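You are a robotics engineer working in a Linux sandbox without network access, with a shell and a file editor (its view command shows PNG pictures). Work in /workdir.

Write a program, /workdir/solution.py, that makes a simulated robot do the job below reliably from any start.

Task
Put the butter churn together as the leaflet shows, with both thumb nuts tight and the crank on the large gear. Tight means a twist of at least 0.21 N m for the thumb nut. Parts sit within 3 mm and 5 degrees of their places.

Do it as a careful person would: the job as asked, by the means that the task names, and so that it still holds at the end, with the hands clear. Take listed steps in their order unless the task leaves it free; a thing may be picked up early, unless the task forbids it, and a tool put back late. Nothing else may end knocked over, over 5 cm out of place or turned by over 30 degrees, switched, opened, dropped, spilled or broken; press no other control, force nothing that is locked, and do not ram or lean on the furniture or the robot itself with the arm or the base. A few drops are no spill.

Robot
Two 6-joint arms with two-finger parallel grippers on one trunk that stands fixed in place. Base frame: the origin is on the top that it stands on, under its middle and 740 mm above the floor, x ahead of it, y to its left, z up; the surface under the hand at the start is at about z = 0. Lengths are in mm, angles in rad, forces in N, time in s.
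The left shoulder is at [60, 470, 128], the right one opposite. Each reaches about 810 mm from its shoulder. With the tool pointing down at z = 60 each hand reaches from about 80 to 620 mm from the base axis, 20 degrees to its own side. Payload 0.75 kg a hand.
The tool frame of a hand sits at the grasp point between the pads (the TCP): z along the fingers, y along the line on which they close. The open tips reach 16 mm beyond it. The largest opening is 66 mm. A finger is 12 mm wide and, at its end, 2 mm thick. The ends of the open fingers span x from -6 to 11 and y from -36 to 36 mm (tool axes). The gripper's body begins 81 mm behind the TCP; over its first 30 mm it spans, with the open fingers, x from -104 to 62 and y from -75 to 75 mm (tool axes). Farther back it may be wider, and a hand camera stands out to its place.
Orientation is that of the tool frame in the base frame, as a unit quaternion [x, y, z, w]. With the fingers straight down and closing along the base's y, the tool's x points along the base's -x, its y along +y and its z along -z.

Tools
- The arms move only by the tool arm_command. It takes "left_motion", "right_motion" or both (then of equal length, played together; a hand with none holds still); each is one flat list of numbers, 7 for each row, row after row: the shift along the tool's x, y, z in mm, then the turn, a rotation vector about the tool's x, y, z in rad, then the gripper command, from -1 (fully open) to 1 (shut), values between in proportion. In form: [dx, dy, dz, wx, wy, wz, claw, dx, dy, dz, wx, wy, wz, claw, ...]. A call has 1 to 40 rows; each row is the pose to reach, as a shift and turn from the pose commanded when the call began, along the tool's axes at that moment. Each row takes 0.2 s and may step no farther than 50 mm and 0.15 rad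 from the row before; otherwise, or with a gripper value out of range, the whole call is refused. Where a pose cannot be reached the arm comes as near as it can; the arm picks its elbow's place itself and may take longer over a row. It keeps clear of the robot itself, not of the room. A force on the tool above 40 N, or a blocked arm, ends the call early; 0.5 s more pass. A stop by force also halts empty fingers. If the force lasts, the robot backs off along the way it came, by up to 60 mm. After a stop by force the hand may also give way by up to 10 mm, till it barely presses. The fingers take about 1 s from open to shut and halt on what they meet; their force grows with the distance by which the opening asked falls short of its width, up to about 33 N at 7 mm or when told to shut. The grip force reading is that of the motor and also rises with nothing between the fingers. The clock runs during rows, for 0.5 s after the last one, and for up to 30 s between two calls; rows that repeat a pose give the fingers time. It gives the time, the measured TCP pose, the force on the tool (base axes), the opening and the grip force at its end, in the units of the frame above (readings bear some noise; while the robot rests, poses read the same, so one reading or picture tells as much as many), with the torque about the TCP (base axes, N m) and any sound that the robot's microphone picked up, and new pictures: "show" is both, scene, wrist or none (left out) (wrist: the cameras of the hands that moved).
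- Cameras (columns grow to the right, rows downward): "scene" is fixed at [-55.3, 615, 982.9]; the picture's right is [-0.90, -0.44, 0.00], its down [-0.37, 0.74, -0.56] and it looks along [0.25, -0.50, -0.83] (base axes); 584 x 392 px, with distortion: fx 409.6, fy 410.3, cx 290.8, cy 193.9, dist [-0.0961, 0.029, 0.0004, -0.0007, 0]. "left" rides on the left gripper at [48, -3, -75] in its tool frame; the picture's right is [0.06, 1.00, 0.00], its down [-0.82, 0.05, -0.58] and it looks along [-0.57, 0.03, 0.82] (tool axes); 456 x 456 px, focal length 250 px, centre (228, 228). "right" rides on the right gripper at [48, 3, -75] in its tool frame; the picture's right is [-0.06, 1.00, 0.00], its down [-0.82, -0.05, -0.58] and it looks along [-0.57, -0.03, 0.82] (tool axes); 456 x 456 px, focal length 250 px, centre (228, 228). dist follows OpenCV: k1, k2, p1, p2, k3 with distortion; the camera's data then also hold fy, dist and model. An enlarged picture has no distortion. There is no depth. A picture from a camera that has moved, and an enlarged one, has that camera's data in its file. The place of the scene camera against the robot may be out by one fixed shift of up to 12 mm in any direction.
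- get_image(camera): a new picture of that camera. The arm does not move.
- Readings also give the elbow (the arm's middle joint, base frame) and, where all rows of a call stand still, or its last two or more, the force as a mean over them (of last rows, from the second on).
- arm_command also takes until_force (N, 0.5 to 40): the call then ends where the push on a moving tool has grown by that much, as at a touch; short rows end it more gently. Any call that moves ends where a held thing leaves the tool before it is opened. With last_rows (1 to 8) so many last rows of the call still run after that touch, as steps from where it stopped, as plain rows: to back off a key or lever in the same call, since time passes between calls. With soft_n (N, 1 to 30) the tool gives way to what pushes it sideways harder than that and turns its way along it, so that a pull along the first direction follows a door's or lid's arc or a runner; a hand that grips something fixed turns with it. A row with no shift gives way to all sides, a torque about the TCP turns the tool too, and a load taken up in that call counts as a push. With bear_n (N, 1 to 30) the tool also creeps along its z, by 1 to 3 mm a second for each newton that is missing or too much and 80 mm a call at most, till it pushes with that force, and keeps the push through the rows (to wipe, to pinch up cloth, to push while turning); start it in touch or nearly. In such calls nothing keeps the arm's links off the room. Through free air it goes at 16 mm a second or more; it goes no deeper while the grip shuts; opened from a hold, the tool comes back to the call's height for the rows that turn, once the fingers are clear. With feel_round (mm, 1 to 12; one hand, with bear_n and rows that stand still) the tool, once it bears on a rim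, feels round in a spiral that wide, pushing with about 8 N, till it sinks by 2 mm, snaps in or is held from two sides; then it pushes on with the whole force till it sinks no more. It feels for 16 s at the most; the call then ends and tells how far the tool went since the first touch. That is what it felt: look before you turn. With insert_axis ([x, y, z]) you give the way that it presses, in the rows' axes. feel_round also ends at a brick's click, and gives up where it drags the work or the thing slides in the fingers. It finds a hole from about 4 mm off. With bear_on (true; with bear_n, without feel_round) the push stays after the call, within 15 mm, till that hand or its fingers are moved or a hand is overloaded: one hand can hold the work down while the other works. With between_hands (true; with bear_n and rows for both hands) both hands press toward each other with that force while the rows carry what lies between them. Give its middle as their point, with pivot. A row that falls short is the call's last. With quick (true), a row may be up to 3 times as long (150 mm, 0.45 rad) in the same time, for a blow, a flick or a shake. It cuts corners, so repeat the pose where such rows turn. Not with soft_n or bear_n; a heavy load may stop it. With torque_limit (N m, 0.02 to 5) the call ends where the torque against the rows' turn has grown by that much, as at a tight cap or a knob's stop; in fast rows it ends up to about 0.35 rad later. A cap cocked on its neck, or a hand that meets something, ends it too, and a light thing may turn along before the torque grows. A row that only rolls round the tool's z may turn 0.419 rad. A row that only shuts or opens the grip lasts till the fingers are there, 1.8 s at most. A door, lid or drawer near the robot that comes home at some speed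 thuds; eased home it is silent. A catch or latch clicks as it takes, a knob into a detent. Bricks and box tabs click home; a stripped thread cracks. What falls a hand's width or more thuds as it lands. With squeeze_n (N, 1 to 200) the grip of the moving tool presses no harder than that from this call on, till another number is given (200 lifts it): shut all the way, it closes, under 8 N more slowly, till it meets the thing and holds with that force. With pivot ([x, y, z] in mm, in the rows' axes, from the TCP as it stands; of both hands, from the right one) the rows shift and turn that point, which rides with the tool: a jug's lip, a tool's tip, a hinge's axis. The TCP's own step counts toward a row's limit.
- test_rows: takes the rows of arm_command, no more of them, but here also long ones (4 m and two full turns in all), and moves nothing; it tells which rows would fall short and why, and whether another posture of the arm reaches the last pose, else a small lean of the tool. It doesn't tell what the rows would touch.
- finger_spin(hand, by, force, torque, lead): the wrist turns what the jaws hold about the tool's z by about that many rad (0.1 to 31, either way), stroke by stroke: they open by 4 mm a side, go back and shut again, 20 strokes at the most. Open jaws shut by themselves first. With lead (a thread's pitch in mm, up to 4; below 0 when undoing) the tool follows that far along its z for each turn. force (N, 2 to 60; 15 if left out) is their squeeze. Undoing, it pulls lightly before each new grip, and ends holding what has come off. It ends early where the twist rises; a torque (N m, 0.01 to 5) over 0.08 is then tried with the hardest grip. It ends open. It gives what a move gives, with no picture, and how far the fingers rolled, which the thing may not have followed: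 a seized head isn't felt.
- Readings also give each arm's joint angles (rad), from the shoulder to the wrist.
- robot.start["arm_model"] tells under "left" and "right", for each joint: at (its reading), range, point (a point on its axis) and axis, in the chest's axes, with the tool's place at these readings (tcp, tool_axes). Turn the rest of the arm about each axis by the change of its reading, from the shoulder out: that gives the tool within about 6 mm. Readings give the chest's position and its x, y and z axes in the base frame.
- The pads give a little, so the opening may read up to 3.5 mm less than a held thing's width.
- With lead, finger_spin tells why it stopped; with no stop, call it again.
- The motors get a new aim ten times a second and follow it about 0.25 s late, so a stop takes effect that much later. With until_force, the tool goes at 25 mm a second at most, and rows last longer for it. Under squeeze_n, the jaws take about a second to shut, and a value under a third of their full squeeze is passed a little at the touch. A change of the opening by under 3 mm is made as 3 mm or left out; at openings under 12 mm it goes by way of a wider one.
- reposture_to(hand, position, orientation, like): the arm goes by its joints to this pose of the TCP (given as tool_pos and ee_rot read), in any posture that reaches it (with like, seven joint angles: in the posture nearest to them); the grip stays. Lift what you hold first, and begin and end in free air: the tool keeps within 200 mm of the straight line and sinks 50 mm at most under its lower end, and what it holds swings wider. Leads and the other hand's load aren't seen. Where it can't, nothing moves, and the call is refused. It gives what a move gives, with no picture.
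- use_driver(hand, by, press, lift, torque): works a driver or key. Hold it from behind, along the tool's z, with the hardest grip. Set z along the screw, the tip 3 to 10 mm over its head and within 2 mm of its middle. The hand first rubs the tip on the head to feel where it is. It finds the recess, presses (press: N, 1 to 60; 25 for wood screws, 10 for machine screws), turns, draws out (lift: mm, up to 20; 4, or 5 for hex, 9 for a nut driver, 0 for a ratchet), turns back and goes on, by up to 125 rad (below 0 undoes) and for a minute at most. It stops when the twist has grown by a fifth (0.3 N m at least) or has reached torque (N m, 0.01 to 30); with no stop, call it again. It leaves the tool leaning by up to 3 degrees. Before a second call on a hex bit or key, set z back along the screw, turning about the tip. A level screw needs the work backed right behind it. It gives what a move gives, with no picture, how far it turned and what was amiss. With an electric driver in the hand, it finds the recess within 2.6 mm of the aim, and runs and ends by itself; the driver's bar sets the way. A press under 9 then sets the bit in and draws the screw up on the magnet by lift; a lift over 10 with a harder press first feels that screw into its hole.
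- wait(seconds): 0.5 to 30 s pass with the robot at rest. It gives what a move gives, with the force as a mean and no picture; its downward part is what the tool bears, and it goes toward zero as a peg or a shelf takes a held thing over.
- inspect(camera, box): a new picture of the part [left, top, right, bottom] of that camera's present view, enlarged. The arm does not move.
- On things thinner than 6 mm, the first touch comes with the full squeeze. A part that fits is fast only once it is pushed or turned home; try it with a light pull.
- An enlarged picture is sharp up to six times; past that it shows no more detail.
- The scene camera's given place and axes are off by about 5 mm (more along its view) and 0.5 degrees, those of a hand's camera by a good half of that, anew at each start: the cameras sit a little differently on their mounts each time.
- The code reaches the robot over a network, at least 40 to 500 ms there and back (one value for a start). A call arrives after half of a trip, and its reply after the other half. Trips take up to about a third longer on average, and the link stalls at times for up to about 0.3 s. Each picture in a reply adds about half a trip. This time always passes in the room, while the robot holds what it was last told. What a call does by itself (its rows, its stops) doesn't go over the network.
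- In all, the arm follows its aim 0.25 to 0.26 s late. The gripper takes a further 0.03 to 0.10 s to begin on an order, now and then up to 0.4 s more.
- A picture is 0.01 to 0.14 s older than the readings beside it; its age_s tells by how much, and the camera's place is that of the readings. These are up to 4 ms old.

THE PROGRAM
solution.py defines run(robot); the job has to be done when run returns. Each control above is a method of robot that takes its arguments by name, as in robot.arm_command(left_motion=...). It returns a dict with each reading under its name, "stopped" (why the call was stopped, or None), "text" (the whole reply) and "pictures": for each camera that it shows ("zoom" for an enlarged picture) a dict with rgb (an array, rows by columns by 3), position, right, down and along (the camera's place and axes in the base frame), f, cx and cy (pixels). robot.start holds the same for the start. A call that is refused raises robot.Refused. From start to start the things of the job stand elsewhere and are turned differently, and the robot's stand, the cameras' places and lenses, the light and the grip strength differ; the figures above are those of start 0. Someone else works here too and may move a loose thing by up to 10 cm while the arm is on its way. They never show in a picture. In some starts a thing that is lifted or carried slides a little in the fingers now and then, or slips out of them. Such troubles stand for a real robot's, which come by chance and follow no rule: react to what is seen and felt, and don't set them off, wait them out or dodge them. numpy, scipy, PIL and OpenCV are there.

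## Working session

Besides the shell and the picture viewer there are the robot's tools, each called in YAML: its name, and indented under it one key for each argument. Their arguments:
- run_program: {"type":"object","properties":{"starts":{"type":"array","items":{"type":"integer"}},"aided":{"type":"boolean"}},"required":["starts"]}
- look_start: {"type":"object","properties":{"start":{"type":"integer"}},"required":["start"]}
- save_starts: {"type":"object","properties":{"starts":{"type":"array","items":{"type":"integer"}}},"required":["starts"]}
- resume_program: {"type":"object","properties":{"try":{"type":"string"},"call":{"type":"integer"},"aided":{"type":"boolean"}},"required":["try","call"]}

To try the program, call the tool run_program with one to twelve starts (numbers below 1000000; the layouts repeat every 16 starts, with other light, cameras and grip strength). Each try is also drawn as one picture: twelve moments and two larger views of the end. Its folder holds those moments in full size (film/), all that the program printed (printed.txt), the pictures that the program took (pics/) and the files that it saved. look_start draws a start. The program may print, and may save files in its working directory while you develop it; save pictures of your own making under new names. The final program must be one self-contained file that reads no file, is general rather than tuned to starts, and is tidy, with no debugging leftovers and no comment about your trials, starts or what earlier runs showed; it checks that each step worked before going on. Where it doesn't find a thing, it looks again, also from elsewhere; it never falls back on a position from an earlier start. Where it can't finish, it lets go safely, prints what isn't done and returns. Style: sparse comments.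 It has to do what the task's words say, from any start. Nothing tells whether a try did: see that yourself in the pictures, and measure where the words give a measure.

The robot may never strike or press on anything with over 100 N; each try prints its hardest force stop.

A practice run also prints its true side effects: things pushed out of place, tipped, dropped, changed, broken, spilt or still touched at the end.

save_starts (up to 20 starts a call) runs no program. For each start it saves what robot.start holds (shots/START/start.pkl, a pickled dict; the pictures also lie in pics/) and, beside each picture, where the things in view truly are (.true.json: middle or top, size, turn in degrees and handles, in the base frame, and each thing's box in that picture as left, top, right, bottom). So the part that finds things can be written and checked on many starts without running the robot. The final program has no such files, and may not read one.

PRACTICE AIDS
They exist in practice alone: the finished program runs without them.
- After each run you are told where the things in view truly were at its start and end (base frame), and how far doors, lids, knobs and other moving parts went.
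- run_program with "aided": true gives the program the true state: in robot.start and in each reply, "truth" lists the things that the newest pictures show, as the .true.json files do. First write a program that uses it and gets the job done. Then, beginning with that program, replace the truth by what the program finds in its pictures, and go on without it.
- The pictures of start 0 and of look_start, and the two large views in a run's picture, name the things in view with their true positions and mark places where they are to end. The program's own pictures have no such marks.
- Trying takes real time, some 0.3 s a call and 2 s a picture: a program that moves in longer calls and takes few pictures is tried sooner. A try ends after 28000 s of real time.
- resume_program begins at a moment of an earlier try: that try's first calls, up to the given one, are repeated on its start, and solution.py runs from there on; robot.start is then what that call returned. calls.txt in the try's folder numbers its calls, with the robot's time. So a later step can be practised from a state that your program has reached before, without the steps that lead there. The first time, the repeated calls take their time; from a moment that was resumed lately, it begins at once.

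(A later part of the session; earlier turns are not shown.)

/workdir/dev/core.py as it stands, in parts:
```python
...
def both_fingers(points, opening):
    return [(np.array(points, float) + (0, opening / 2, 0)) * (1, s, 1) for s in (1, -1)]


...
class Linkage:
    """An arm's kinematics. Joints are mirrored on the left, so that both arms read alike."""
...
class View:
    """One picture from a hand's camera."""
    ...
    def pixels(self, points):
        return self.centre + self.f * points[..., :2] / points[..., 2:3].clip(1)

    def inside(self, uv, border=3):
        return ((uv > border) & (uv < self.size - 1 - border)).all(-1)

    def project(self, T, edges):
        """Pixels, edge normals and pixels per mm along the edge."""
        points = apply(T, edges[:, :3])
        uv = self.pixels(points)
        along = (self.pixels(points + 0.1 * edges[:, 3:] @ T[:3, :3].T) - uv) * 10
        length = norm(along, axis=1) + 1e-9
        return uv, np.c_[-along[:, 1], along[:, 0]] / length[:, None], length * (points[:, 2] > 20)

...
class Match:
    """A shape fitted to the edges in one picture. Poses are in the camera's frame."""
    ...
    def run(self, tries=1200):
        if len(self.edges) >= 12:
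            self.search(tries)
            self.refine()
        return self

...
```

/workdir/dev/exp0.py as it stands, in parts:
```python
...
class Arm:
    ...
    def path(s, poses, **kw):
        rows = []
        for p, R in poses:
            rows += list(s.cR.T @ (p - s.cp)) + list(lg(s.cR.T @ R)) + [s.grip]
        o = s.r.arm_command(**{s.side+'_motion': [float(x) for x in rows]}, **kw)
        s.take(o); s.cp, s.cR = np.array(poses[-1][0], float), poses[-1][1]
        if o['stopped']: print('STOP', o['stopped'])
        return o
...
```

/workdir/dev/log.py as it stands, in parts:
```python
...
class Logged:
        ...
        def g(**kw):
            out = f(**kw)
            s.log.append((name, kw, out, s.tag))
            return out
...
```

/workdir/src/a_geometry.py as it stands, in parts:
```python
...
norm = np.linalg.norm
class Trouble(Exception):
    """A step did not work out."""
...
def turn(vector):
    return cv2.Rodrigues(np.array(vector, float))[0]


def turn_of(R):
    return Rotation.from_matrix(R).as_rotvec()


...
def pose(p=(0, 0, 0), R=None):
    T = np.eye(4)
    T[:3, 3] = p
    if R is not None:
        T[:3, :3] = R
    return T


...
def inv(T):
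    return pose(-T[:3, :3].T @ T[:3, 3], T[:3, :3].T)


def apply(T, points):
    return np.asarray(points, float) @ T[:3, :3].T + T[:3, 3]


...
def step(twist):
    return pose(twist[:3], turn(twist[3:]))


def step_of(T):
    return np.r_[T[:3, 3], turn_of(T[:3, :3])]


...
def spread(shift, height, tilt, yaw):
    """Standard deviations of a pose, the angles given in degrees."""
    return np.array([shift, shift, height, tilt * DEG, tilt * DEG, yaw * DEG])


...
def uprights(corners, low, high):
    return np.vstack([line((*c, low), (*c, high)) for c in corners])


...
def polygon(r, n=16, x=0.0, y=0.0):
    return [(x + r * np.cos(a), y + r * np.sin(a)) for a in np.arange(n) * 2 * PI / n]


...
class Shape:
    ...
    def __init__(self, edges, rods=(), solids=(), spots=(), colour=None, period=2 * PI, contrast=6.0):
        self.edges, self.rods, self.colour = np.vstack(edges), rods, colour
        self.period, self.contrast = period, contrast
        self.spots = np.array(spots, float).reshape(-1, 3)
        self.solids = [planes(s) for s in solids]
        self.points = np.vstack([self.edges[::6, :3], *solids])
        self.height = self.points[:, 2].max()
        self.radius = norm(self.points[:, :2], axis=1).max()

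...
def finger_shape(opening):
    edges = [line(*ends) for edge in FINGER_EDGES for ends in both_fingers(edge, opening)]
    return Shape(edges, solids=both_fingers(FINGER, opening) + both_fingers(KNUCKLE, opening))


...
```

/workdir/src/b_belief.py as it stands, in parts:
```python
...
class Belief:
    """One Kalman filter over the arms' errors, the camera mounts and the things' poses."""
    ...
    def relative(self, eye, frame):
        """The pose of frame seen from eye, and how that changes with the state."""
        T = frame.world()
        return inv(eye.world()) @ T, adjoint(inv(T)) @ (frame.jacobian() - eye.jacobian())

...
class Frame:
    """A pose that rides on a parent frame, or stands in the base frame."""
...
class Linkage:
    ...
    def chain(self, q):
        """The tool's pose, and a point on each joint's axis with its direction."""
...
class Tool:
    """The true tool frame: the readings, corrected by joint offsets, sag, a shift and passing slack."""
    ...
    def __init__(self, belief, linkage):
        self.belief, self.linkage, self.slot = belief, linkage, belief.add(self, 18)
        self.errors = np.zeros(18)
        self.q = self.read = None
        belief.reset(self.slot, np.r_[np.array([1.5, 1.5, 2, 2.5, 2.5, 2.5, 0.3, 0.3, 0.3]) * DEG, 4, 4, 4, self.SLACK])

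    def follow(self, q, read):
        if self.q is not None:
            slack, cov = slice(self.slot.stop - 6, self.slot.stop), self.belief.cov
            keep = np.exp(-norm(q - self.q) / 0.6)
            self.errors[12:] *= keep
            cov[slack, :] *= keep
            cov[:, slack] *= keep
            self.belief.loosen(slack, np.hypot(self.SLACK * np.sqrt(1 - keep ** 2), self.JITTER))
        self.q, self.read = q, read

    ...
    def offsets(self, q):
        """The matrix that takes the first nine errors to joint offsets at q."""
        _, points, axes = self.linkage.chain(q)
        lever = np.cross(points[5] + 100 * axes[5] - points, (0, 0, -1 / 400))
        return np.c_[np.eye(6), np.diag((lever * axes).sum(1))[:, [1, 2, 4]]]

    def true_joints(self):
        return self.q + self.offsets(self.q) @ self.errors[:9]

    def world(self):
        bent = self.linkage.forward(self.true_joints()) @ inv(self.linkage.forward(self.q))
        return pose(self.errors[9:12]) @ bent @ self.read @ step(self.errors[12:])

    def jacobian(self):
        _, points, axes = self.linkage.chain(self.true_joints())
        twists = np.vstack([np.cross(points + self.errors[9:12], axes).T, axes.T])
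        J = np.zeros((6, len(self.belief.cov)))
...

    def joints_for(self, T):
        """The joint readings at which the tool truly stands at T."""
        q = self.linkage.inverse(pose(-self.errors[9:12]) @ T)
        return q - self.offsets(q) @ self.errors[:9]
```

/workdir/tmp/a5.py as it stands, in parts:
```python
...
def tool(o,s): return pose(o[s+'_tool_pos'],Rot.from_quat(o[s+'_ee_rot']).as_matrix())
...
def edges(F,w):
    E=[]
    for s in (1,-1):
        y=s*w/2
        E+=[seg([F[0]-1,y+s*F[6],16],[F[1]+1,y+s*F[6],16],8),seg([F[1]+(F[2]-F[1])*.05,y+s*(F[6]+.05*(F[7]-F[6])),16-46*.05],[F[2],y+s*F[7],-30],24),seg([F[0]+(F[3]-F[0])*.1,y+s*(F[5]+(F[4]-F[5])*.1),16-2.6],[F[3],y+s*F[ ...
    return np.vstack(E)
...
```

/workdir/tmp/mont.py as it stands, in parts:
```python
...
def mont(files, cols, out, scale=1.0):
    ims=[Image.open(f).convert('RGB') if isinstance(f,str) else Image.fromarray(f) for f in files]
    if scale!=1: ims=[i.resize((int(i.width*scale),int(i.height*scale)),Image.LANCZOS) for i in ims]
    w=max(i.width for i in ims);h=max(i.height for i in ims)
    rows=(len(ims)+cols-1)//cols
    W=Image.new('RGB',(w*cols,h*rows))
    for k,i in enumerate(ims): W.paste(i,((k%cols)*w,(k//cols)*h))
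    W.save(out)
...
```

View /workdir/tmp/m.png

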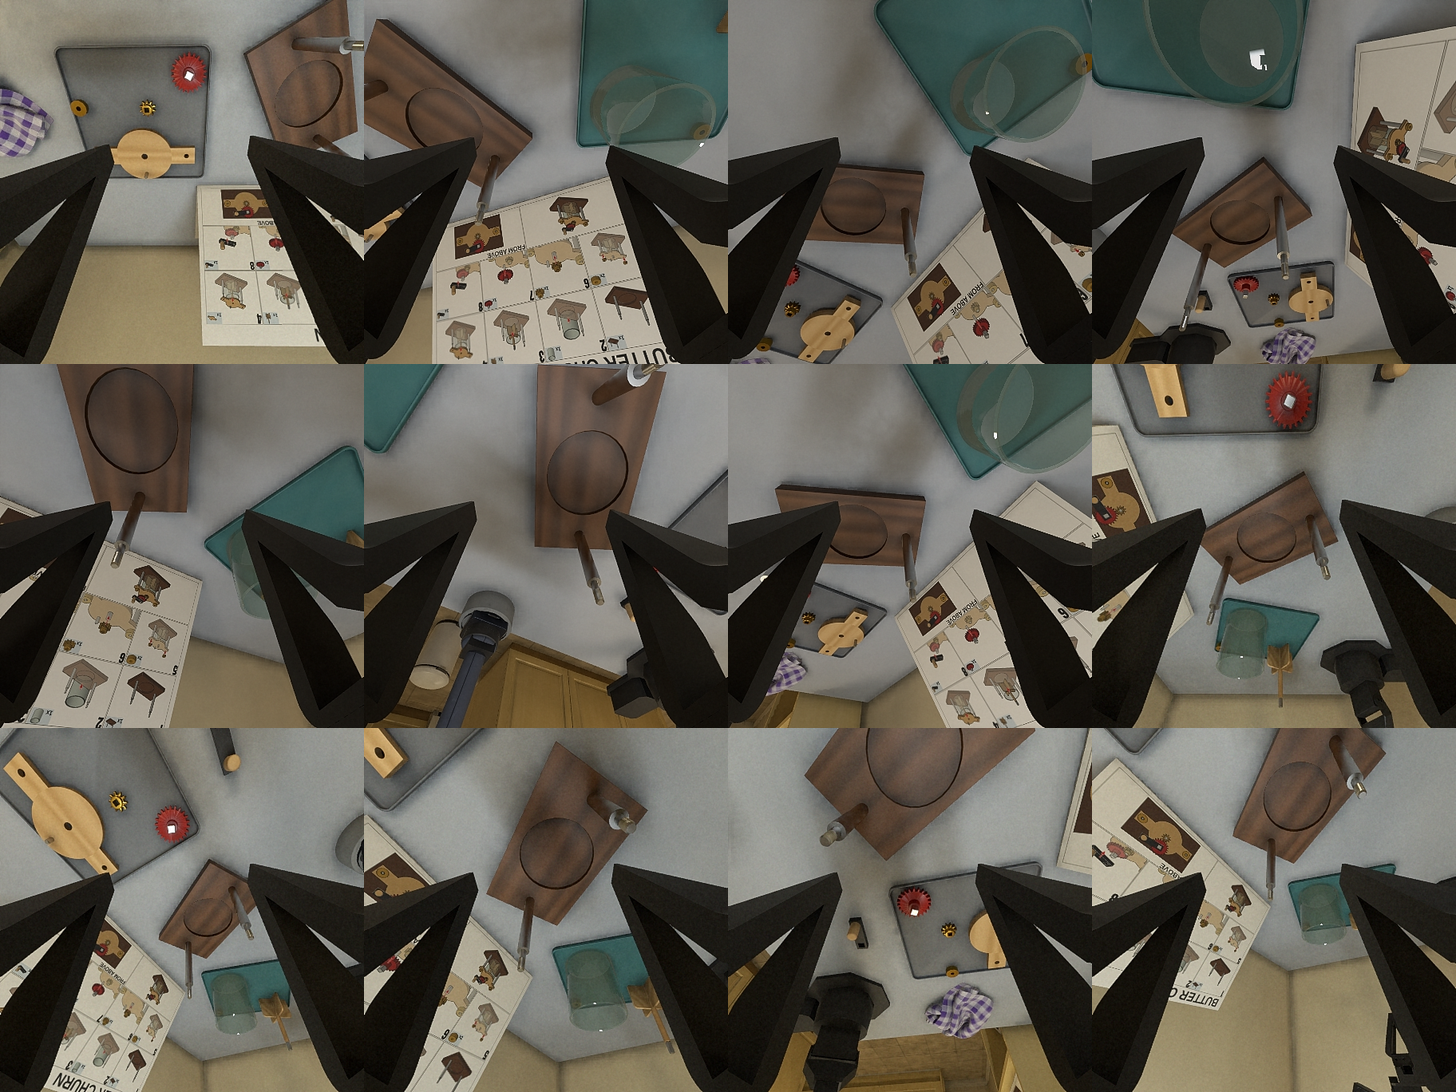

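View /workdir/tmp/m2.png

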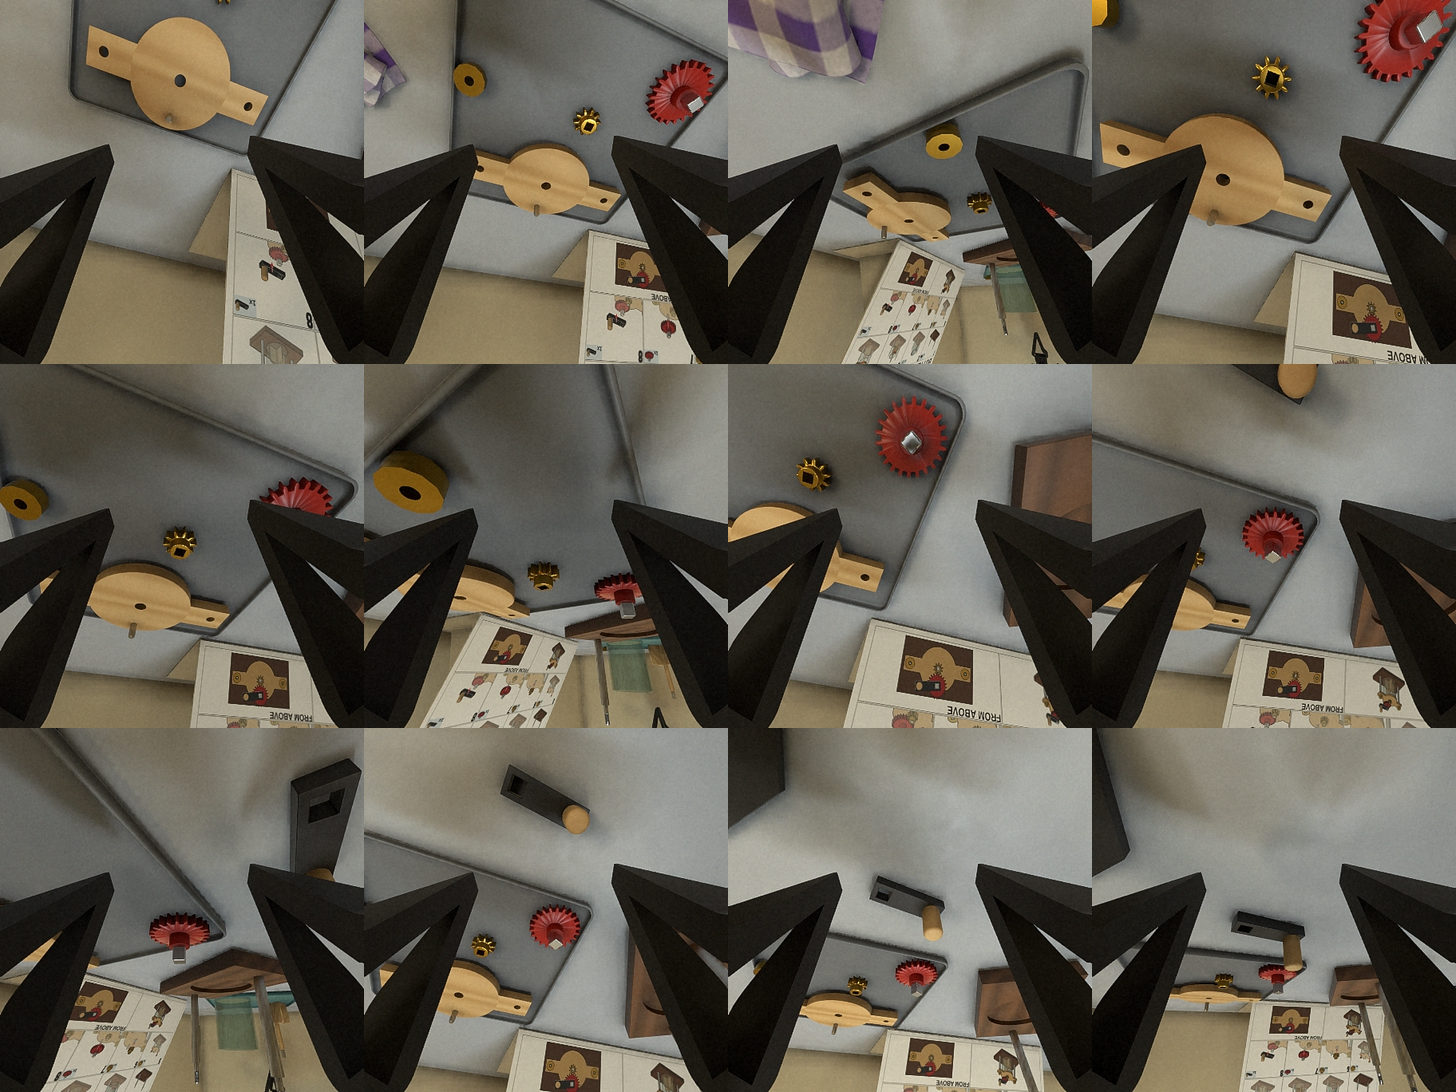

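```bash
cd /workdir; cat src/a_*.py src/b_*.py src/c_*.py > dev/core.py; cat > tmp/v2.py <<'E'
import pickle,sys,json,glob
sys.path.insert(0,'dev')
from core import *
np.set_printoptions(precision=3,suppress=True,linewidth=170)
L=pickle.load(open('runs/005_start18/log.pkl','rb'))
o=L[3][2]
print({k:v for k,v in o.items() if k not in('pictures','truth')})
for n,kw,o,t in L[1:]:
    if o.get('pictures'):
        for c,p in o['pictures'].items(): print(n,c,{k:v for k,v in p.items() if k!='rgb'}, list(o.keys()))
        break
st=L[0][2]
print(st.keys())
for s in('left','right'):
    l=Linkage(st,s); print(l.limits.T, l.crook)
for k in range(16):
    T={}
    for f in glob.glob(f'shots/{k}/pics/*.true.json'):
        for t in json.load(open(f))['things']:
            T[(t['name'],tuple(t['centre']))]=t
    lf=[t for t in T.values() if 'leaflet' in t['name']]
    tr=[t['centre'][0]+125 for t in T.values() if 'tray' in t['name']]
    sd=[t for t in T.values() if 'stand' in t['name']][0]
    a=np.radians(sd['yaw'])
    print(k,[(t['centre'][0]-t['size'][1]/2,t['centre'][1],t['yaw']) for t in lf],tr,round(sd['centre'][0]+110*abs(np.cos(a))+68*abs(np.sin(a))),set(t['name'] for t in T.values())-{'churn stand','churn jar','churn dasher','churn lid','small gear','large gear','churn crank','thumb nut','grey prep tray','teal prep tray','churn leaflet'},len(T))
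E
python3 tmp/v2.py
```

```text
{'stopped': None, 'text': "clock: 5.5\nleft_tool_pos: [251.1, 470.9, 235.7]\nleft_ee_rot: [0.001, 1.0, -0.011, -0.001]\nleft_force: [3.2, -0.2, 1.2]\nleft_torque: [0.06, -0.15, 0.04]\nleft_grip_width: 66.0\nleft_grip_force: 0.0\nleft_joint angles: [-0.028, -0.555, 0.0, 2.056, 0.023, 1.646, -0.03]\nleft_elbow: [-48.0, 466.9, 414.0]\nright_tool_pos: [372.6, -363.7, 301.8]\nright_ee_rot: [-0.001, 1.0, -0.003, -0.004]\nright_force: [3.6, 1.1, 3.7]\nright_torque: [-0.09, 0.19, -0.02]\nright_grip_width: 66.0\nright_grip_force: 0.1\nright_joint angles: [0.328, -0.063, 0.0, 1.396, -0.002, 1.819, 0.326]\nright_elbow: [99.0, -457.0, 431.0]\nright joints allow a turn about the tool's z of: [2.618, -3.316]\nchest position: [0.0, 0.0, 128.1]\nchest axes: [[1.0, 0.0, 0.0], [0.0, 1.0, 0.0], [0.0, 0.0, 1.0]]", 'clock': 5.5, 'left_tool_pos': [251.1, 470.9, 235.7], 'left_ee_rot': [0.001, 1.0, -0.011, -0.001], 'left_force': [3.2, -0.2, 1.2], 'left_torque': [0.06, -0.15, 0.04], 'left_grip_width': 66.0, 'left_grip_force': 0.0, 'left_joint angles': [-0.028, -0.555, 0.0, 2.056, 0.023, 1.646, -0.03], 'left_elbow': [-48.0, 466.9, 414.0], 'right_tool_pos': [372.6, -363.7, 301.8], 'right_ee_rot': [-0.001, 1.0, -0.003, -0.004], 'right_force': [3.6, 1.1, 3.7], 'right_torque': [-0.09, 0.19, -0.02], 'right_grip_width': 66.0, 'right_grip_force': 0.1, 'right_joint angles': [0.328, -0.063, 0.0, 1.396, -0.002, 1.819, 0.326], 'right_elbow': [99.0, -457.0, 431.0], "right joints allow a turn about the tool's z of": [2.618, -3.316], 'chest position': [0.0, 0.0, 128.1], 'chest axes': [[1.0, 0.0, 0.0], [0.0, 1.0, 0.0], [0.0, 0.0, 1.0]]}
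arm_command left {'position': array([152.5, 118.3, 223.6]), 'right': array([-0.053,  0.998,  0.026]), 'down': array([0.964, 0.045, 0.261]), 'along': array([ 0.26 ,  0.039, -0.965]), 'f': 250.0, 'cx': 228.0, 'cy': 228.0, 'age_s': 0.104} ['stopped', 'text', 'clock', 'left_tool_pos', 'left_ee_rot', 'left_force', 'left_mean force', 'left_torque', 'left_grip_width', 'left_grip_force', 'left_joint angles', 'left_elbow', 'right_tool_pos', 'right_ee_rot', 'right_force', 'right_mean force', 'right_torque', 'right_grip_width', 'right_grip_force', 'right_joint angles', 'right_elbow', "left joints allow a turn about the tool's z of", 'chest position', 'chest axes', 'pictures']
dict_keys(['stopped', 'text', 'clock', 'left_tool_pos', 'left_ee_rot', 'left_force', 'left_torque', 'left_grip_width', 'left_grip_force', 'left_joint angles', 'left_elbow', 'right_tool_pos', 'right_ee_rot', 'right_force', 'right_torque', 'right_grip_width', 'right_grip_force', 'right_joint angles', 'right_elbow', 'chest position', 'chest axes', 'pictures', 'arm_model'])
[[-3.054 -1.815  0.035 -3.054 -1.833 -3.054]
 [ 3.054  1.222  3.107  3.054  2.199  3.054]] 0.19608832713985103
[[-3.054 -1.815  0.035 -3.054 -1.833 -3.054]
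 [ 3.054  1.222  3.107  3.054  2.199  3.054]] 0.19560331935023445
0 [(516.5, 80.0, -90.0)] [493.0, 514.0] 421 set() 12
1 [(466.5, 230.0, -90.0)] [445.0, 415.0] 355 {'napkin'} 13
2 [] [493.0, 469.0] 448 set() 11
3 [(462.5, 22.0, -90.0)] [443.0, 420.0] 376 {'napkin'} 13
4 [] [496.0, 491.0] 466 {'napkin'} 12
5 [] [517.0, 498.0] 439 {'napkin'} 11
6 [(466.5, 30.0, -90.0)] [443.0, 432.0] 409 {'napkin'} 13
7 [(466.5, 80.0, -90.0)] [445.0, 435.0] 406 set() 11
8 [] [458.0, 493.0] 501 {'napkin'} 12
9 [(516.5, -20.0, -90.0)] [493.0, 498.0] 486 {'napkin'} 13
10 [] [495.0, 493.0] 497 {'napkin'} 12
11 [(517.5, 29.0, -89.0)] [495.0, 466.0] 489 {'napkin'} 13
12 [(516.5, 30.0, -90.0)] [491.0, 492.0] 465 {'napkin'} 12
13 [(466.5, -44.0, -93.0)] [437.0, 432.0] 425 {'napkin'} 13
14 [(506.5, 141.0, -90.0)] [493.0, 465.0] 469 {'napkin'} 13
15 [] [476.0, 493.0] 446 set() 11
```

```bash
cd /workdir; cat > tmp/v3.py <<'E'
import pickle,sys
L=pickle.load(open('runs/004_start2/log.pkl','rb'))
seen=set()
for n,kw,o,t in L[1:]:
    if n not in seen:
        seen.add(n); print(n,list(o.keys())); print(o['text'][:600])
E
python3 tmp/v3.py; cat dev/e4.py | head -60; tail -30 runs/007_start18/printed.txt | cut -c1-400; cat runs/007_start18/calls.txt | head
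```

```text
arm_command ['stopped', 'text', 'clock', 'left_tool_pos', 'left_ee_rot', 'left_force', 'left_torque', 'left_grip_width', 'left_grip_force', 'left_joint angles', 'left_elbow', 'right_tool_pos', 'right_ee_rot', 'right_force', 'right_torque', 'right_grip_width', 'right_grip_force', 'right_joint angles', 'right_elbow', "right joints allow a turn about the tool's z of", 'chest position', 'chest axes', 'pictures']
clock: 2.2
left_tool_pos: [382.2, 636.0, 208.7]
left_ee_rot: [-0.002, 1.0, -0.005, -0.014]
left_force: [-0.2, -0.1, -0.3]
left_torque: [0.0, -0.06, 0.03]
left_grip_width: 66.0
left_grip_force: 0.1
left_joint angles: [-0.473, 0.031, 0.0, 1.599, -0.003, 1.541, -0.469]
left_elbow: [121.2, 501.1, 426.0]
right_tool_pos: [452.6, -280.2, 197.2]
right_ee_rot: [-0.171, 0.984, -0.005, -0.047]
right_force: [-7.1, -3.4, -2.2]
right_torque: [-0.01, 0.12, -0.02]
right_grip_width: 66.0
right_grip_force: 0.1
right_joint angles: [0.443, 0.333, 0.0, 1.223, 0.014, 1.677, 0.101]
right_elbow: [200.0, -404.1, 392.1
inspect ['stopped', 'text', '1.71 times; it has an f, cx and cy of its own', 'pictures']
1.71 times; it has an f, cx and cy of its own
def Rz(a): return rv([0,0,a])
def Ry(a): return rv([0,a,0])
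def fk(sg,q):
    a=Rz(q[0]); w=np.array([60,-470*sg,128.])+a@[305.94*np.sin(q[1]+.1974)+300*np.sin(q[1]+q[2]),0,305.94*np.cos(q[1]+.1974)+300*np.cos(q[1]+q[2])]
    R=a@Ry(q[1]+q[2])@Rz(q[3])@Ry(q[4])@Rz(q[5]); return w+199.7*R[:,2],R
def ik(sg,p,R):
    w=p-199.7*R[:,2]-[60,-470*sg,128.]; q0=np.arctan2(w[1],w[0]); r=np.hypot(w[0],w[1]); d=np.hypot(r,w[2])
    e=np.arccos((d*d-305.94**2-300**2)/(2*305.94*300)); a=np.arctan2(r,w[2])-np.arctan2(300*np.sin(e),305.94+300*np.cos(e))
    M=(Rz(q0)@Ry(a+e)).T@R
    return np.array([q0,a-.1974,e+.1974,np.arctan2(M[1,2],M[0,2]),np.arccos(M[2,2]),np.arctan2(M[2,1],-M[2,0])])
def run(robot):
    robot = Logged(robot)
    try: main(robot)
    finally: robot.save()

def main(robot):
    L, R = Arm(robot, 'left'), Arm(robot, 'right')
    for A,sg in ((L,-1),(R,1)):
        A.go([250,-470*sg,A.cp[2]],ori(0))
    A=R; sg=1
    A.go([200,-250,300],ori(56,0))
    A.go([250,-60,215],ori(66,8))
    q0=ik(sg,A.cp,A.cR); p0=A.cp.copy(); R0=A.cR
    def show(t,q=None):
        qq=np.array(A.q)[[0,1,3,4,5,6]]
        print(t,A.p-A.cp,1000*(qq-ik(sg,A.cp,A.cR)))
    amp=np.array([8,22,-14,12,-12,10])*1e-3
    for k in range(6):
        q=ik(sg,p0+[0.3*k,0,0],R0)
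        A.path([fk(sg,q+amp*(-1)**i*(1-i/10)*1.2) for i in range(11)]); show('dither')
    for k in range(6):
        q=ik(sg,p0+[0.3*k,0,0],R0)
        A.path([fk(sg,q+amp*(-1)**(i//2)*(1-(i//2)/8)*1.2) for i in range(17)]); show('dither2')
    for k in range(6):
        q=ik(sg,p0+[0.3*k,0,0],R0); a=np.array([1,-1.5,1,1,-1,1])*.03
        A.path([fk(sg,q+a)]*2+[fk(sg,q)]); show('step')
    for j in (0,2,4):
        A.path([fk(sg,q0)]); out=[]
        for k in range(22):
            q=q0.copy(); q[j]+=.0015*k; A.path([fk(sg,q)]); out.append(A.q[[0,1,3,4,5,6][j]]-q0[j])
        print(j,np.round(np.array(out)*1000).astype(int))
dither [ 0.9  0.  -7.4] [  4.14  15.59   1.73 -12.25   0.7    2.18]
dither [-0.5  0.1 -6.6] [  5.79  15.13  -0.62 -11.34   5.51   2.83]
dither [ 0.8 -0.6 -7.7] [  3.43  14.67   3.02 -11.43   1.32   1.47]
dither [-0.5  1.2 -7.6] [  6.07  17.22   0.67 -11.52   1.12   4.12]
dither [ 0.   0.1 -5.9] [  6.71  13.76  -0.68 -12.61   2.93   8.76]
dither [ 0.1  0.1 -5.5] [  5.35  13.3   -0.03 -11.7    2.74   7.41]
dither2 [ 2.   0.  -5.2] [  2.14  15.59  -3.27 -14.25   3.7    2.18]
dither2 [ 1.6  0.1 -5.4] [  4.79  15.13  -2.62 -16.34   3.51   6.83]
dither2 [ 1.2 -0.5 -5.6] [  3.43  10.67   1.02 -14.43   1.32   3.47]
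dither2 [ 0.4  0.4 -5.6] [  6.07  12.22   1.67 -14.52  -1.88   9.12]
dither2 [ 1.  -0.9 -4.7] [  2.71   9.76   2.32 -11.61   2.93   6.76]
dither2 [ 0.7  0.  -5.9] [  3.35  14.3   -2.03 -11.7    4.74   2.41]
step [-1.1 -2.1 -0.8] [  5.14  -4.41   6.73 -11.25   0.7    4.18]
step [-1.8 -1.7 -0.5] [  5.79  -5.87   9.38 -11.34  -1.49   4.83]
step [-0.1 -2.8  0. ] [-0.57 -5.33  7.02 -5.43  1.32  0.47]
step [-0.6 -2.9 -1.9] [ 2.07 -5.78 12.67 -9.52 -1.88  1.12]
step [-1.3 -2.4 -1.5] [ 4.71 -6.24 13.32 -9.61 -4.07  2.76]
step [-0.1 -0.8 -1.6] [ 1.35  2.3   1.97 -5.7   0.74  3.41]
0 [-2  0  2  2  5  5  7  9  9 11 14 14 16 19 21 21 25 26 28 28 32 32]
2 [ 0  0  0  4  7  9  9 14 14 14 14 14 16 20 23 27 27 27 30 32 32 35]
4 [ 4  6  6  6  6  9  9  9  9  9 25 23 22 23 23 25 25 25 34 34 34 36]
1 3.4 s arm_command
2 5.2 s arm_command
3 7.6 s arm_command
4 9.7 s arm_command
5 12.5 s arm_command
6 15.3 s arm_command
7 18.1 s arm_command
8 20.9 s arm_command
9 23.7 s arm_command
10 26.5 s arm_command
```

```bash
cd /workdir; python3 - <<'E'
import re
p='src/b_belief.py'; s=open(p).read()
s=s.replace("""        self.q = self.read = None
""","""        self.q = None
""")
s=s.replace("def follow(self, q, read):","def follow(self, q):")
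s=s.replace("self.q, self.read = q, read","self.q = q")
s=s.replace("""    def true_joints(self):
        return self.q + self.offsets(self.q) @ self.errors[:9]

    def world(self):
        bent = self.linkage.forward(self.true_joints()) @ inv(self.linkage.forward(self.q))
        return pose(self.errors[9:12]) @ bent @ self.read @ step(self.errors[12:])

    def jacobian(self):
        _, points, axes = self.linkage.chain(self.true_joints())
""","""    def bent(self, q):
        return q + self.offsets(q) @ self.errors[:9]

    def forward(self, q):
        \"\"\"Where the tool truly stands when the joints read q.\"\"\"
        return pose(self.errors[9:12]) @ self.linkage.forward(self.bent(q)) @ step(self.errors[12:])

    def inverse(self, T):
        q = bent = self.linkage.inverse(pose(-self.errors[9:12]) @ T @ inv(step(self.errors[12:])))
        for _ in range(2):
            q = bent - self.offsets(q) @ self.errors[:9]
        return q

    def world(self):
        return self.forward(self.q)

    def jacobian(self):
        _, points, axes = self.linkage.chain(self.bent(self.q))
""")
s=s[:s.index("    def joints_for")].rstrip()+"\n"
open(p,'w').write(s)
p='src/a_geometry.py'; s=open(p).read()
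s=s.replace("""        self.points = np.vstack([self.edges[::6, :3], *solids])
""","""        posts = [uprights(polygon(r, 6, x, y), low, high)[::9, :3] for r, low, high, x, y in rods]
        self.points = np.vstack([self.edges[::4, :3], *solids, *posts])
""")
open(p,'w').write(s)
E
cat > src/d_arm.py <<'E'


# ---------------------------------------------------------------- moving an arm

def camera_mount(side):
    s = 1 if side == "left" else -1
    right, along = np.array([0.06 * s, 0.9982, 0]), np.array([-0.5738, 0.0346 * s, 0.8183])
    axes = Rotation.from_matrix(np.c_[right, np.cross(along, right), along]).as_matrix()
    return pose((47.5, -3 * s, -75.7), axes)


class Arm:
    """Moves are given in joint readings; the commands allow for each joint's sag and play."""

    PLAY = np.array([3.5, 15, 6, 5.5, 7, 4.5]) / 1000
    WIDEST = 66.0

    def __init__(self, robot, belief, side):
        self.robot, self.side = robot, side
        self.linkage = Linkage(robot.start, side)
        self.tool = Tool(belief, self.linkage)
        self.camera = Frame(belief, self.tool, camera_mount(side), spread(3, 3, 0.4, 0.4))
        self.read(robot.start)
        self.command, self.sag = self.tool.q, np.zeros(6)
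        self.opening, self.held = self.WIDEST, None

    def read(self, reply):
        T = pose(reply[self.side + "_tool_pos"], Rotation.from_quat(reply[self.side + "_ee_rot"]).as_matrix())
        self.tool.follow(self.linkage.inverse(T))
        self.width = reply[self.side + "_grip_width"]
        self.reply = reply

    def send(self, commands, **options):
        """Play rows of commanded joints; tells whether they ran to their end."""
        claw = 1 - 2 * self.opening / self.WIDEST
        for first in range(0, len(commands), 40):
            batch, back = commands[first:first + 40], inv(self.linkage.forward(self.command))
            rows = [np.r_[step_of(back @ self.linkage.forward(q)), claw] for q in batch]
            self.read(self.robot.arm_command(**{self.side + "_motion": np.ravel(rows).tolist()}, **options))
            self.command = batch[-1]
            if self.reply["stopped"] or "out of reach" in self.reply["text"]:
                self.command = self.tool.q + self.sag
                return False
        return True

    def follow(self, path, pace=28.0, learn=True):
        """Go along a path of joint readings, easing in and out. pace is in mm a row."""
        path = np.array([self.tool.q, *path])
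        poses = [self.linkage.forward(q) for q in path]
        lengths = [max(norm(t[:3]), 300 * norm(t[3:]), 1e-6)
                   for t in (step_of(inv(a) @ b) for a, b in zip(poses, poses[1:]))]
        along = np.r_[0, np.cumsum(lengths)]
        count = int(along[-1] / pace) + (1 if along[-1] < 4 else 3)
        speed = np.minimum(np.minimum(np.arange(count) + 1, count - np.arange(count)), 3)
        marks = along[-1] * np.cumsum(speed) / speed.sum()
        path = np.array([np.interp(marks, along, joint) for joint in path.T]).T
        stands, side, commands = self.tool.q, np.zeros(6), []
        for q in path:
            moving = abs(q - stands) > 0.0007
            side = np.where(moving, np.sign(q - stands), side)
            stands = np.where(moving, q, stands)
            commands.append(q + self.sag + side * self.PLAY)
        ran = self.send(self.gentle(commands + commands[-1:]))
        if ran and learn:
            self.sag += (path[-1] - self.tool.q) * np.where(along[-1] > 15, 0.8, 0.4)
        return ran

    def gentle(self, commands):
        """Put in rows wherever one step would be too long."""
        rows = []
        for a, b in zip([self.command] + commands, commands):
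            t = step_of(inv(self.linkage.forward(a)) @ self.linkage.forward(b))
            rows += list(np.linspace(a, b, 2 + int(max(norm(t[:3]) / 42, norm(t[3:]) / 0.125)))[1:])
        return rows

    def line_to(self, T):
        here = self.tool.world()
        shift, swing = T[:3, 3] - here[:3, 3], turn_of(T[:3, :3] @ here[:3, :3].T)
        shares = np.linspace(0, 1, 2 + int(norm(shift) / 10 + norm(swing) / 0.1))[1:]
        return [self.tool.inverse(pose(here[:3, 3] + s * shift, turn(s * swing) @ here[:3, :3])) for s in shares]

    def straight(self, T, pace=12.0, learn=True):
        if not self.follow(self.line_to(T), pace, learn):
            raise Trouble("the %s arm was stopped: %s" % (self.side, self.reply["stopped"] or "out of reach"))

    def settle(self, T, within=1.0, tries=5):
        for _ in range(tries):
            error = step_of(inv(self.tool.world()) @ T)
            if norm(error[:3]) < within and norm(error[3:]) < within / 80:
                break
            self.straight(T)

    def relax(self):
        """Command the pose where the arm stands, so that it pushes on nothing."""
        self.send(self.gentle([self.tool.q + self.sag]))

    def grip(self, opening, **options):
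        self.opening = opening
        self.send([self.command] * 3, **options)
E
cat > tmp/v4.py <<'E'
import pickle,sys,time
exec(open('/workdir/dev/core.py').read())
np.set_printoptions(precision=2,suppress=True,linewidth=170)
sys.path.insert(0,'tmp'); from mont import mont
NAMES={'churn stand':'stand','churn jar':'jar','churn dasher':'dasher','churn lid':'lid','small gear':'small gear','large gear':'large gear','churn crank':'crank','thumb nut':'nut','grey prep tray':'tray','teal prep tray':'tray'}
L=pickle.load(open('runs/005_start18/log.pkl','rb'))
class R: start=L[0][2]
b=Belief(); arms={s:Arm(R,b,s) for s in('left','right')}
ims=[]
for n,kw,o,t in L:
    if 'left_tool_pos' in o:
        for a in arms.values(): a.read(o)
    for c,p in o.get('pictures',{}).items():
        if c=='scene': continue
        a=arms[kw['camera'] if c=='zoom' else c]
        v=View(p); T,J=b.relative(a.camera,a.tool)
        t0=time.time()
        m=Match(v,finger_shape(a.width),T,J@b.cov@J.T,[]).run()
        print(a.side,c,a.width,len(m.edges),round(m.quality,2),inv(m.seen)[:3,3] if hasattr(m,'seen') else None,np.degrees(turn_of(m.seen[:3,:3]@camera_mount(a.side)[:3,:3])),round(time.time()-t0,2))
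        im=cv2.resize(v.rgb,None,fx=1,fy=1)
        for u in v.pixels(apply(m.T,m.edges[:,:3])): cv2.circle(im,(int(u[0]*16),int(u[1]*16)),10,(0,255,0),-1,cv2.LINE_AA,4)
        ims.append(im)
mont(ims[:12],4,'tmp/m.png',0.8)
E
cat src/[a-d]_*.py > dev/core.py; python3 tmp/v4.py
```

```text
right right 66.0 133 0.53 [ 47.16   1.18 -78.46] [-0.1   0.12 -0.26] 0.13
left left 66.0 138 0.53 [ 52.72   0.02 -76.03] [-0.11 -0.29 -0.04] 0.1
left left 66.0 132 0.48 [ 53.54   1.04 -77.78] [ 0.04 -0.06 -0.31] 0.08
left zoom 66.0 128 0.35 [ 54.22  -0.09 -79.95] [ 0.04 -0.41 -0.07] 0.1
left left 50.0 126 0.53 [ 53.83   2.11 -78.05] [ 0.11  0.53 -0.38] 0.08
left zoom 50.0 152 0.47 [ 54.06  -1.3  -78.93] [ 0.14 -0.95 -0.01] 0.1
left left 33.0 126 0.56 [ 53.66   4.26 -77.52] [ 0.07  1.89 -0.49] 0.07
left zoom 33.0 156 0.56 [ 54.67   0.01 -80.05] [ 0.17 -0.29 -0.02] 0.13
left left 20.1 111 0.8 [ 54.82   1.19 -79.42] [0.25 0.42 0.04] 0.09
left zoom 20.1 156 0.77 [ 55.04   1.24 -80.44] [ 0.17  0.41 -0.02] 0.16
left left 9.9 119 1.0 [ 51.44  -0.64 -73.9 ] [-0.27 -0.67  0.12] 0.1
left zoom 9.9 156 1.0 [ 52.25  -0.72 -75.56] [-0.18 -0.71  0.17] 0.16
left left 0.0 119 0.65 [ 52.     0.   -72.81] [-0.   -0.28 -0.31] 0.12
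left zoom 0.0 156 0.67 [ 51.88  -0.73 -72.48] [ 0.07 -0.79  0.01] 0.15
right right 66.0 139 0.55 [ 46.12  -0.56 -75.52] [-0.19 -0.29  0.06] 0.13
right zoom 66.0 110 0.37 [ 48.93  -0.06 -75.2 ] [ 0.38 -0.02 -0.18] 0.13
right right 50.0 132 0.52 [ 46.08  -0.21 -75.64] [-0.24 -0.13  0.08] 0.12
right zoom 50.0 148 0.5 [ 46.58  -0.87 -77.  ] [-0.17 -0.33  0.2 ] 0.16
right right 33.0 122 0.51 [ 47.29  -2.46 -78.69] [-0.16 -1.15  0.39] 0.11
right zoom 33.0 156 0.58 [ 47.73   0.46 -80.02] [-0.11  0.21  0.03] 0.17
right right 20.1 108 0.69 [ 48.5   -1.68 -81.02] [-0.01 -1.01 -0.04] 0.11
right zoom 20.1 156 0.72 [ 47.02  -2.46 -77.99] [-0.22 -1.37  0.26] 0.15
right right 9.9 119 1.0 [ 46.64   0.68 -76.54] [-0.08  0.36 -0.01] 0.1
right zoom 9.9 156 1.0 [ 47.12   0.78 -78.36] [-0.18  0.42 -0.13] 0.14
right right 0.0 119 0.54 [ 45.99   0.73 -74.02] [-0.19  0.48  0.03] 0.08
right zoom 0.0 156 0.58 [ 45.82   0.9  -73.5 ] [-0.13  0.53 -0.39] 0.12
```

View /workdir/tmp/m.png

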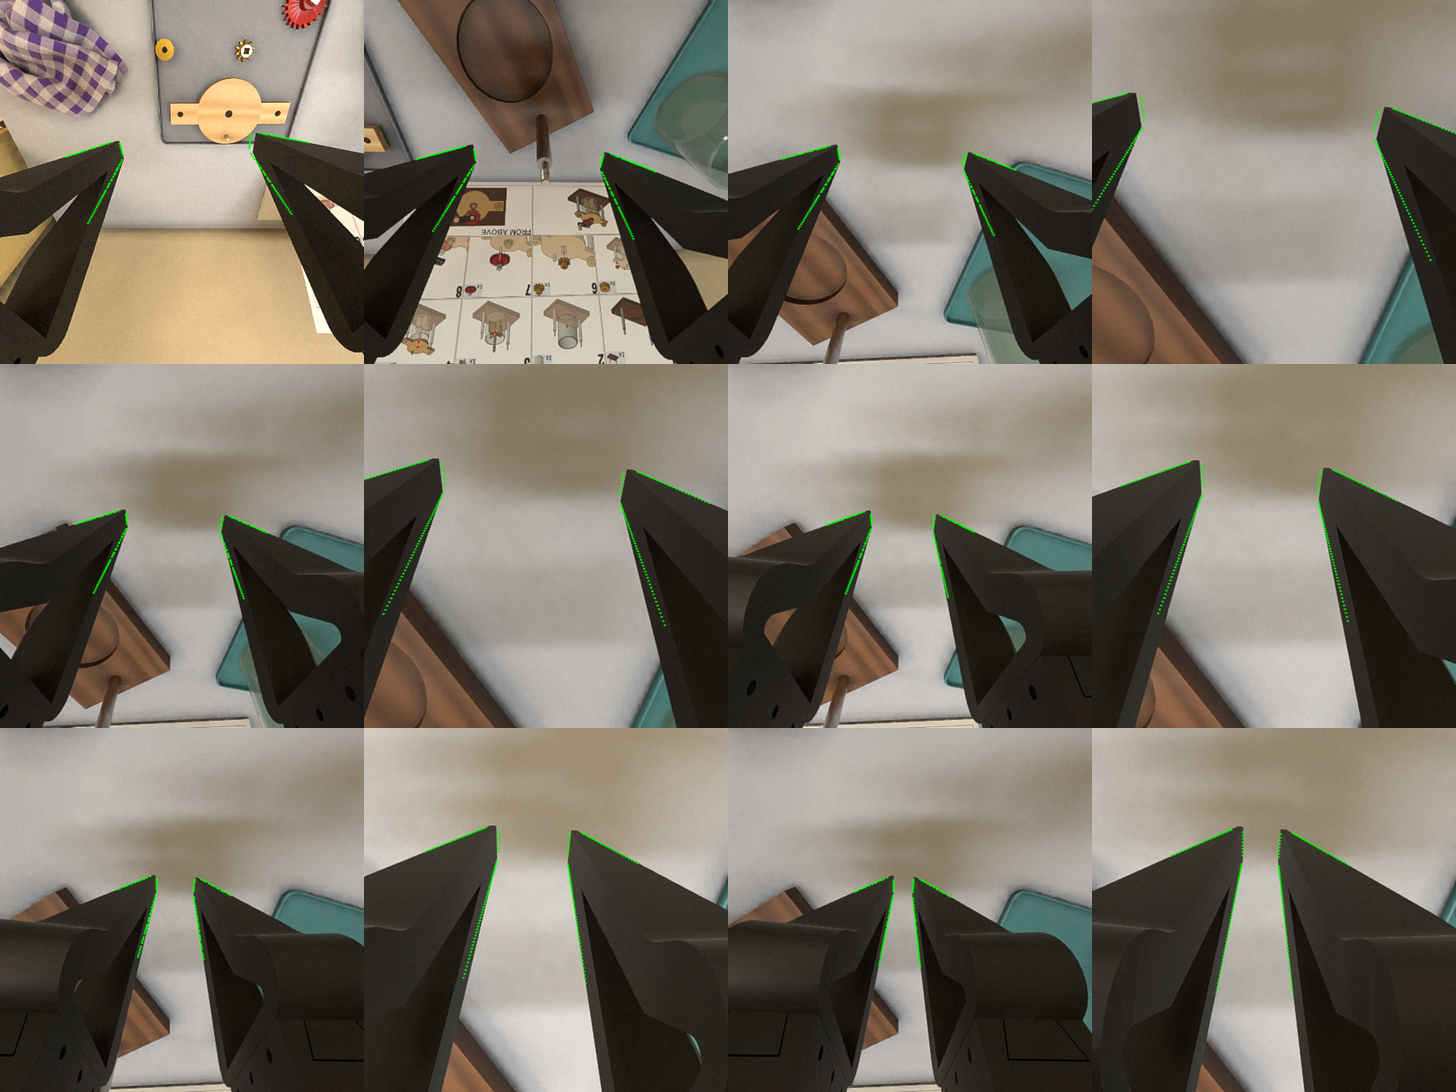

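```bash
cd /workdir; cat > tmp/v5.py <<'E'
import pickle,sys,time
exec(open('/workdir/dev/core.py').read())
from scipy.optimize import least_squares
np.set_printoptions(precision=2,suppress=True,linewidth=170)
sys.path.insert(0,'tmp'); from mont import mont
L=pickle.load(open('runs/005_start18/log.pkl','rb'))
views=[]; w={}
for n,kw,o,t in L[1:]:
    if 'left_tool_pos' in o: w={s:o[s+'_grip_width'] for s in('left','right')}
    for c,p in o.get('pictures',{}).items():
        if c=='scene': continue
        s=kw['camera'] if c=='zoom' else c
        if w[s]>15: views.append((s,w[s],View(p)))
print(len(views))
def edges(x,op):
    E=[((7.5,x[0],16),(0,x[1],16)),((x[2],x[3],13),(x[4],x[5],-25)),((x[6],x[7],13),(x[8],x[9],-5))]
    out=[]
    for (a,b),n in zip(E,(8,24,16)):
        for A,B in both_fingers([a,b],op):
            t=(np.arange(n)[:,None]+.5)/n
            out.append(np.hstack([A+t*(B-A),np.tile((B-A)/norm(B-A),(n,1))]))
    return np.vstack(out)
def cam(x,s): return inv(camera_mount(s)@step(x[10:16] if s=='left' else x[16:22]))
x=np.r_[0,0,-1.1,.1,-4,2,9.2,2.7,13,11,np.zeros(12)]
x[10:13]=camera_mount('left')[:3,:3].T@(np.array([52.2,-.7,-75.6])-camera_mount('left')[:3,3])
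x[16:19]=camera_mount('right')[:3,:3].T@(np.array([46.8,.7,-77])-camera_mount('right')[:3,3])
x0=x.copy()
for R in (10,8,5,3,3):
    obs=[]
    for s,op,v in views:
        uv,n,_=v.project(cam(x,s),edges(x,op)); r=R*v.f/300
        k=np.arange(-r,r+.1,.25); g=(uv[:,None]+k[:,None]*n[:,None]).astype(np.float32)
        pr=cv2.remap(v.smooth.mean(2),g[...,0],g[...,1],cv2.INTER_CUBIC); sl=abs(pr[:,2:]-pr[:,:-2]); j=sl.argmax(1)
        obs.append((uv+k[j+1][:,None]*n,(sl.max(1)>8)&v.inside(uv)))
    def res(x):
        r=[]
        for (s,op,v),(p,ok) in zip(views,obs):
            uv,n,_=v.project(cam(x,s),edges(x,op)); r.append(((uv-p)*n).sum(1)[ok]*250/v.f/.4)
        r.append((x[10:]-x0[10:])/np.tile([1,1,1,.004,.004,.004],2)*3)
        r.append([(x[2]+1.1)/.1])
        return np.concatenate(r)
    f=least_squares(res,x,loss='soft_l1'); x=f.x
    print(R,x[:10],np.median(abs(f.fun))*.4,[inv(cam(x,s))[:3,3] for s in('left','right')],np.degrees(x[13:16]),np.degrees(x[19:22]))
ims=[]
for s,op,v in views[1:8:2]:
    im=v.rgb.copy()
    for u in v.project(cam(x,s),edges(x,op))[0]: cv2.circle(im,(int(u[0]*16),int(u[1]*16)),14,(0,255,0),-1,cv2.LINE_AA,4)
    ims.append(im)
mont(ims,2,'tmp/m.png',1.3)
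E
python3 tmp/v5.py
```

```text
16
10 [ -0.09  -0.09  -1.16   0.18 -15.01   4.09  10.53   2.58  14.1   10.55] 0.15139948833736303 [array([ 53.77,  -0.65, -75.73]), array([ 47.35,   0.53, -75.28])] [0.02 0.62 0.07] [ 0.03 -0.24 -0.15]
8 [ -0.09  -0.11  -1.15   0.2  -14.81   4.02  10.51   2.78  14.03  10.96] 0.15200236318583152 [array([ 53.87,  -0.81, -75.73]), array([ 47.39,   0.61, -75.29])] [0.   0.71 0.07] [ 0.05 -0.29 -0.15]
5 [ -0.08  -0.09  -1.15   0.19 -14.98   4.06  10.5    2.6   13.98  10.88] 0.14654994167802793 [array([ 53.83,  -0.8 , -75.76]), array([ 47.29,   0.71, -75.36])] [-0.01  0.7   0.06] [ 0.08 -0.34 -0.16]
3 [ -0.08  -0.1   -1.15   0.19 -14.96   4.05  10.37   2.96  14.    10.89] 0.14423759031405003 [array([ 53.84,  -0.9 , -75.78]), array([ 47.3 ,   0.71, -75.36])] [-0.01  0.76  0.05] [ 0.07 -0.34 -0.16]
3 [ -0.09  -0.09  -1.15   0.21 -14.93   4.05  10.52   2.71  14.03  10.91] 0.142506657493528 [array([ 53.89,  -0.86, -75.76]), array([ 47.3 ,   0.68, -75.37])] [-0.02  0.74  0.06] [ 0.12 -0.33 -0.15]
```

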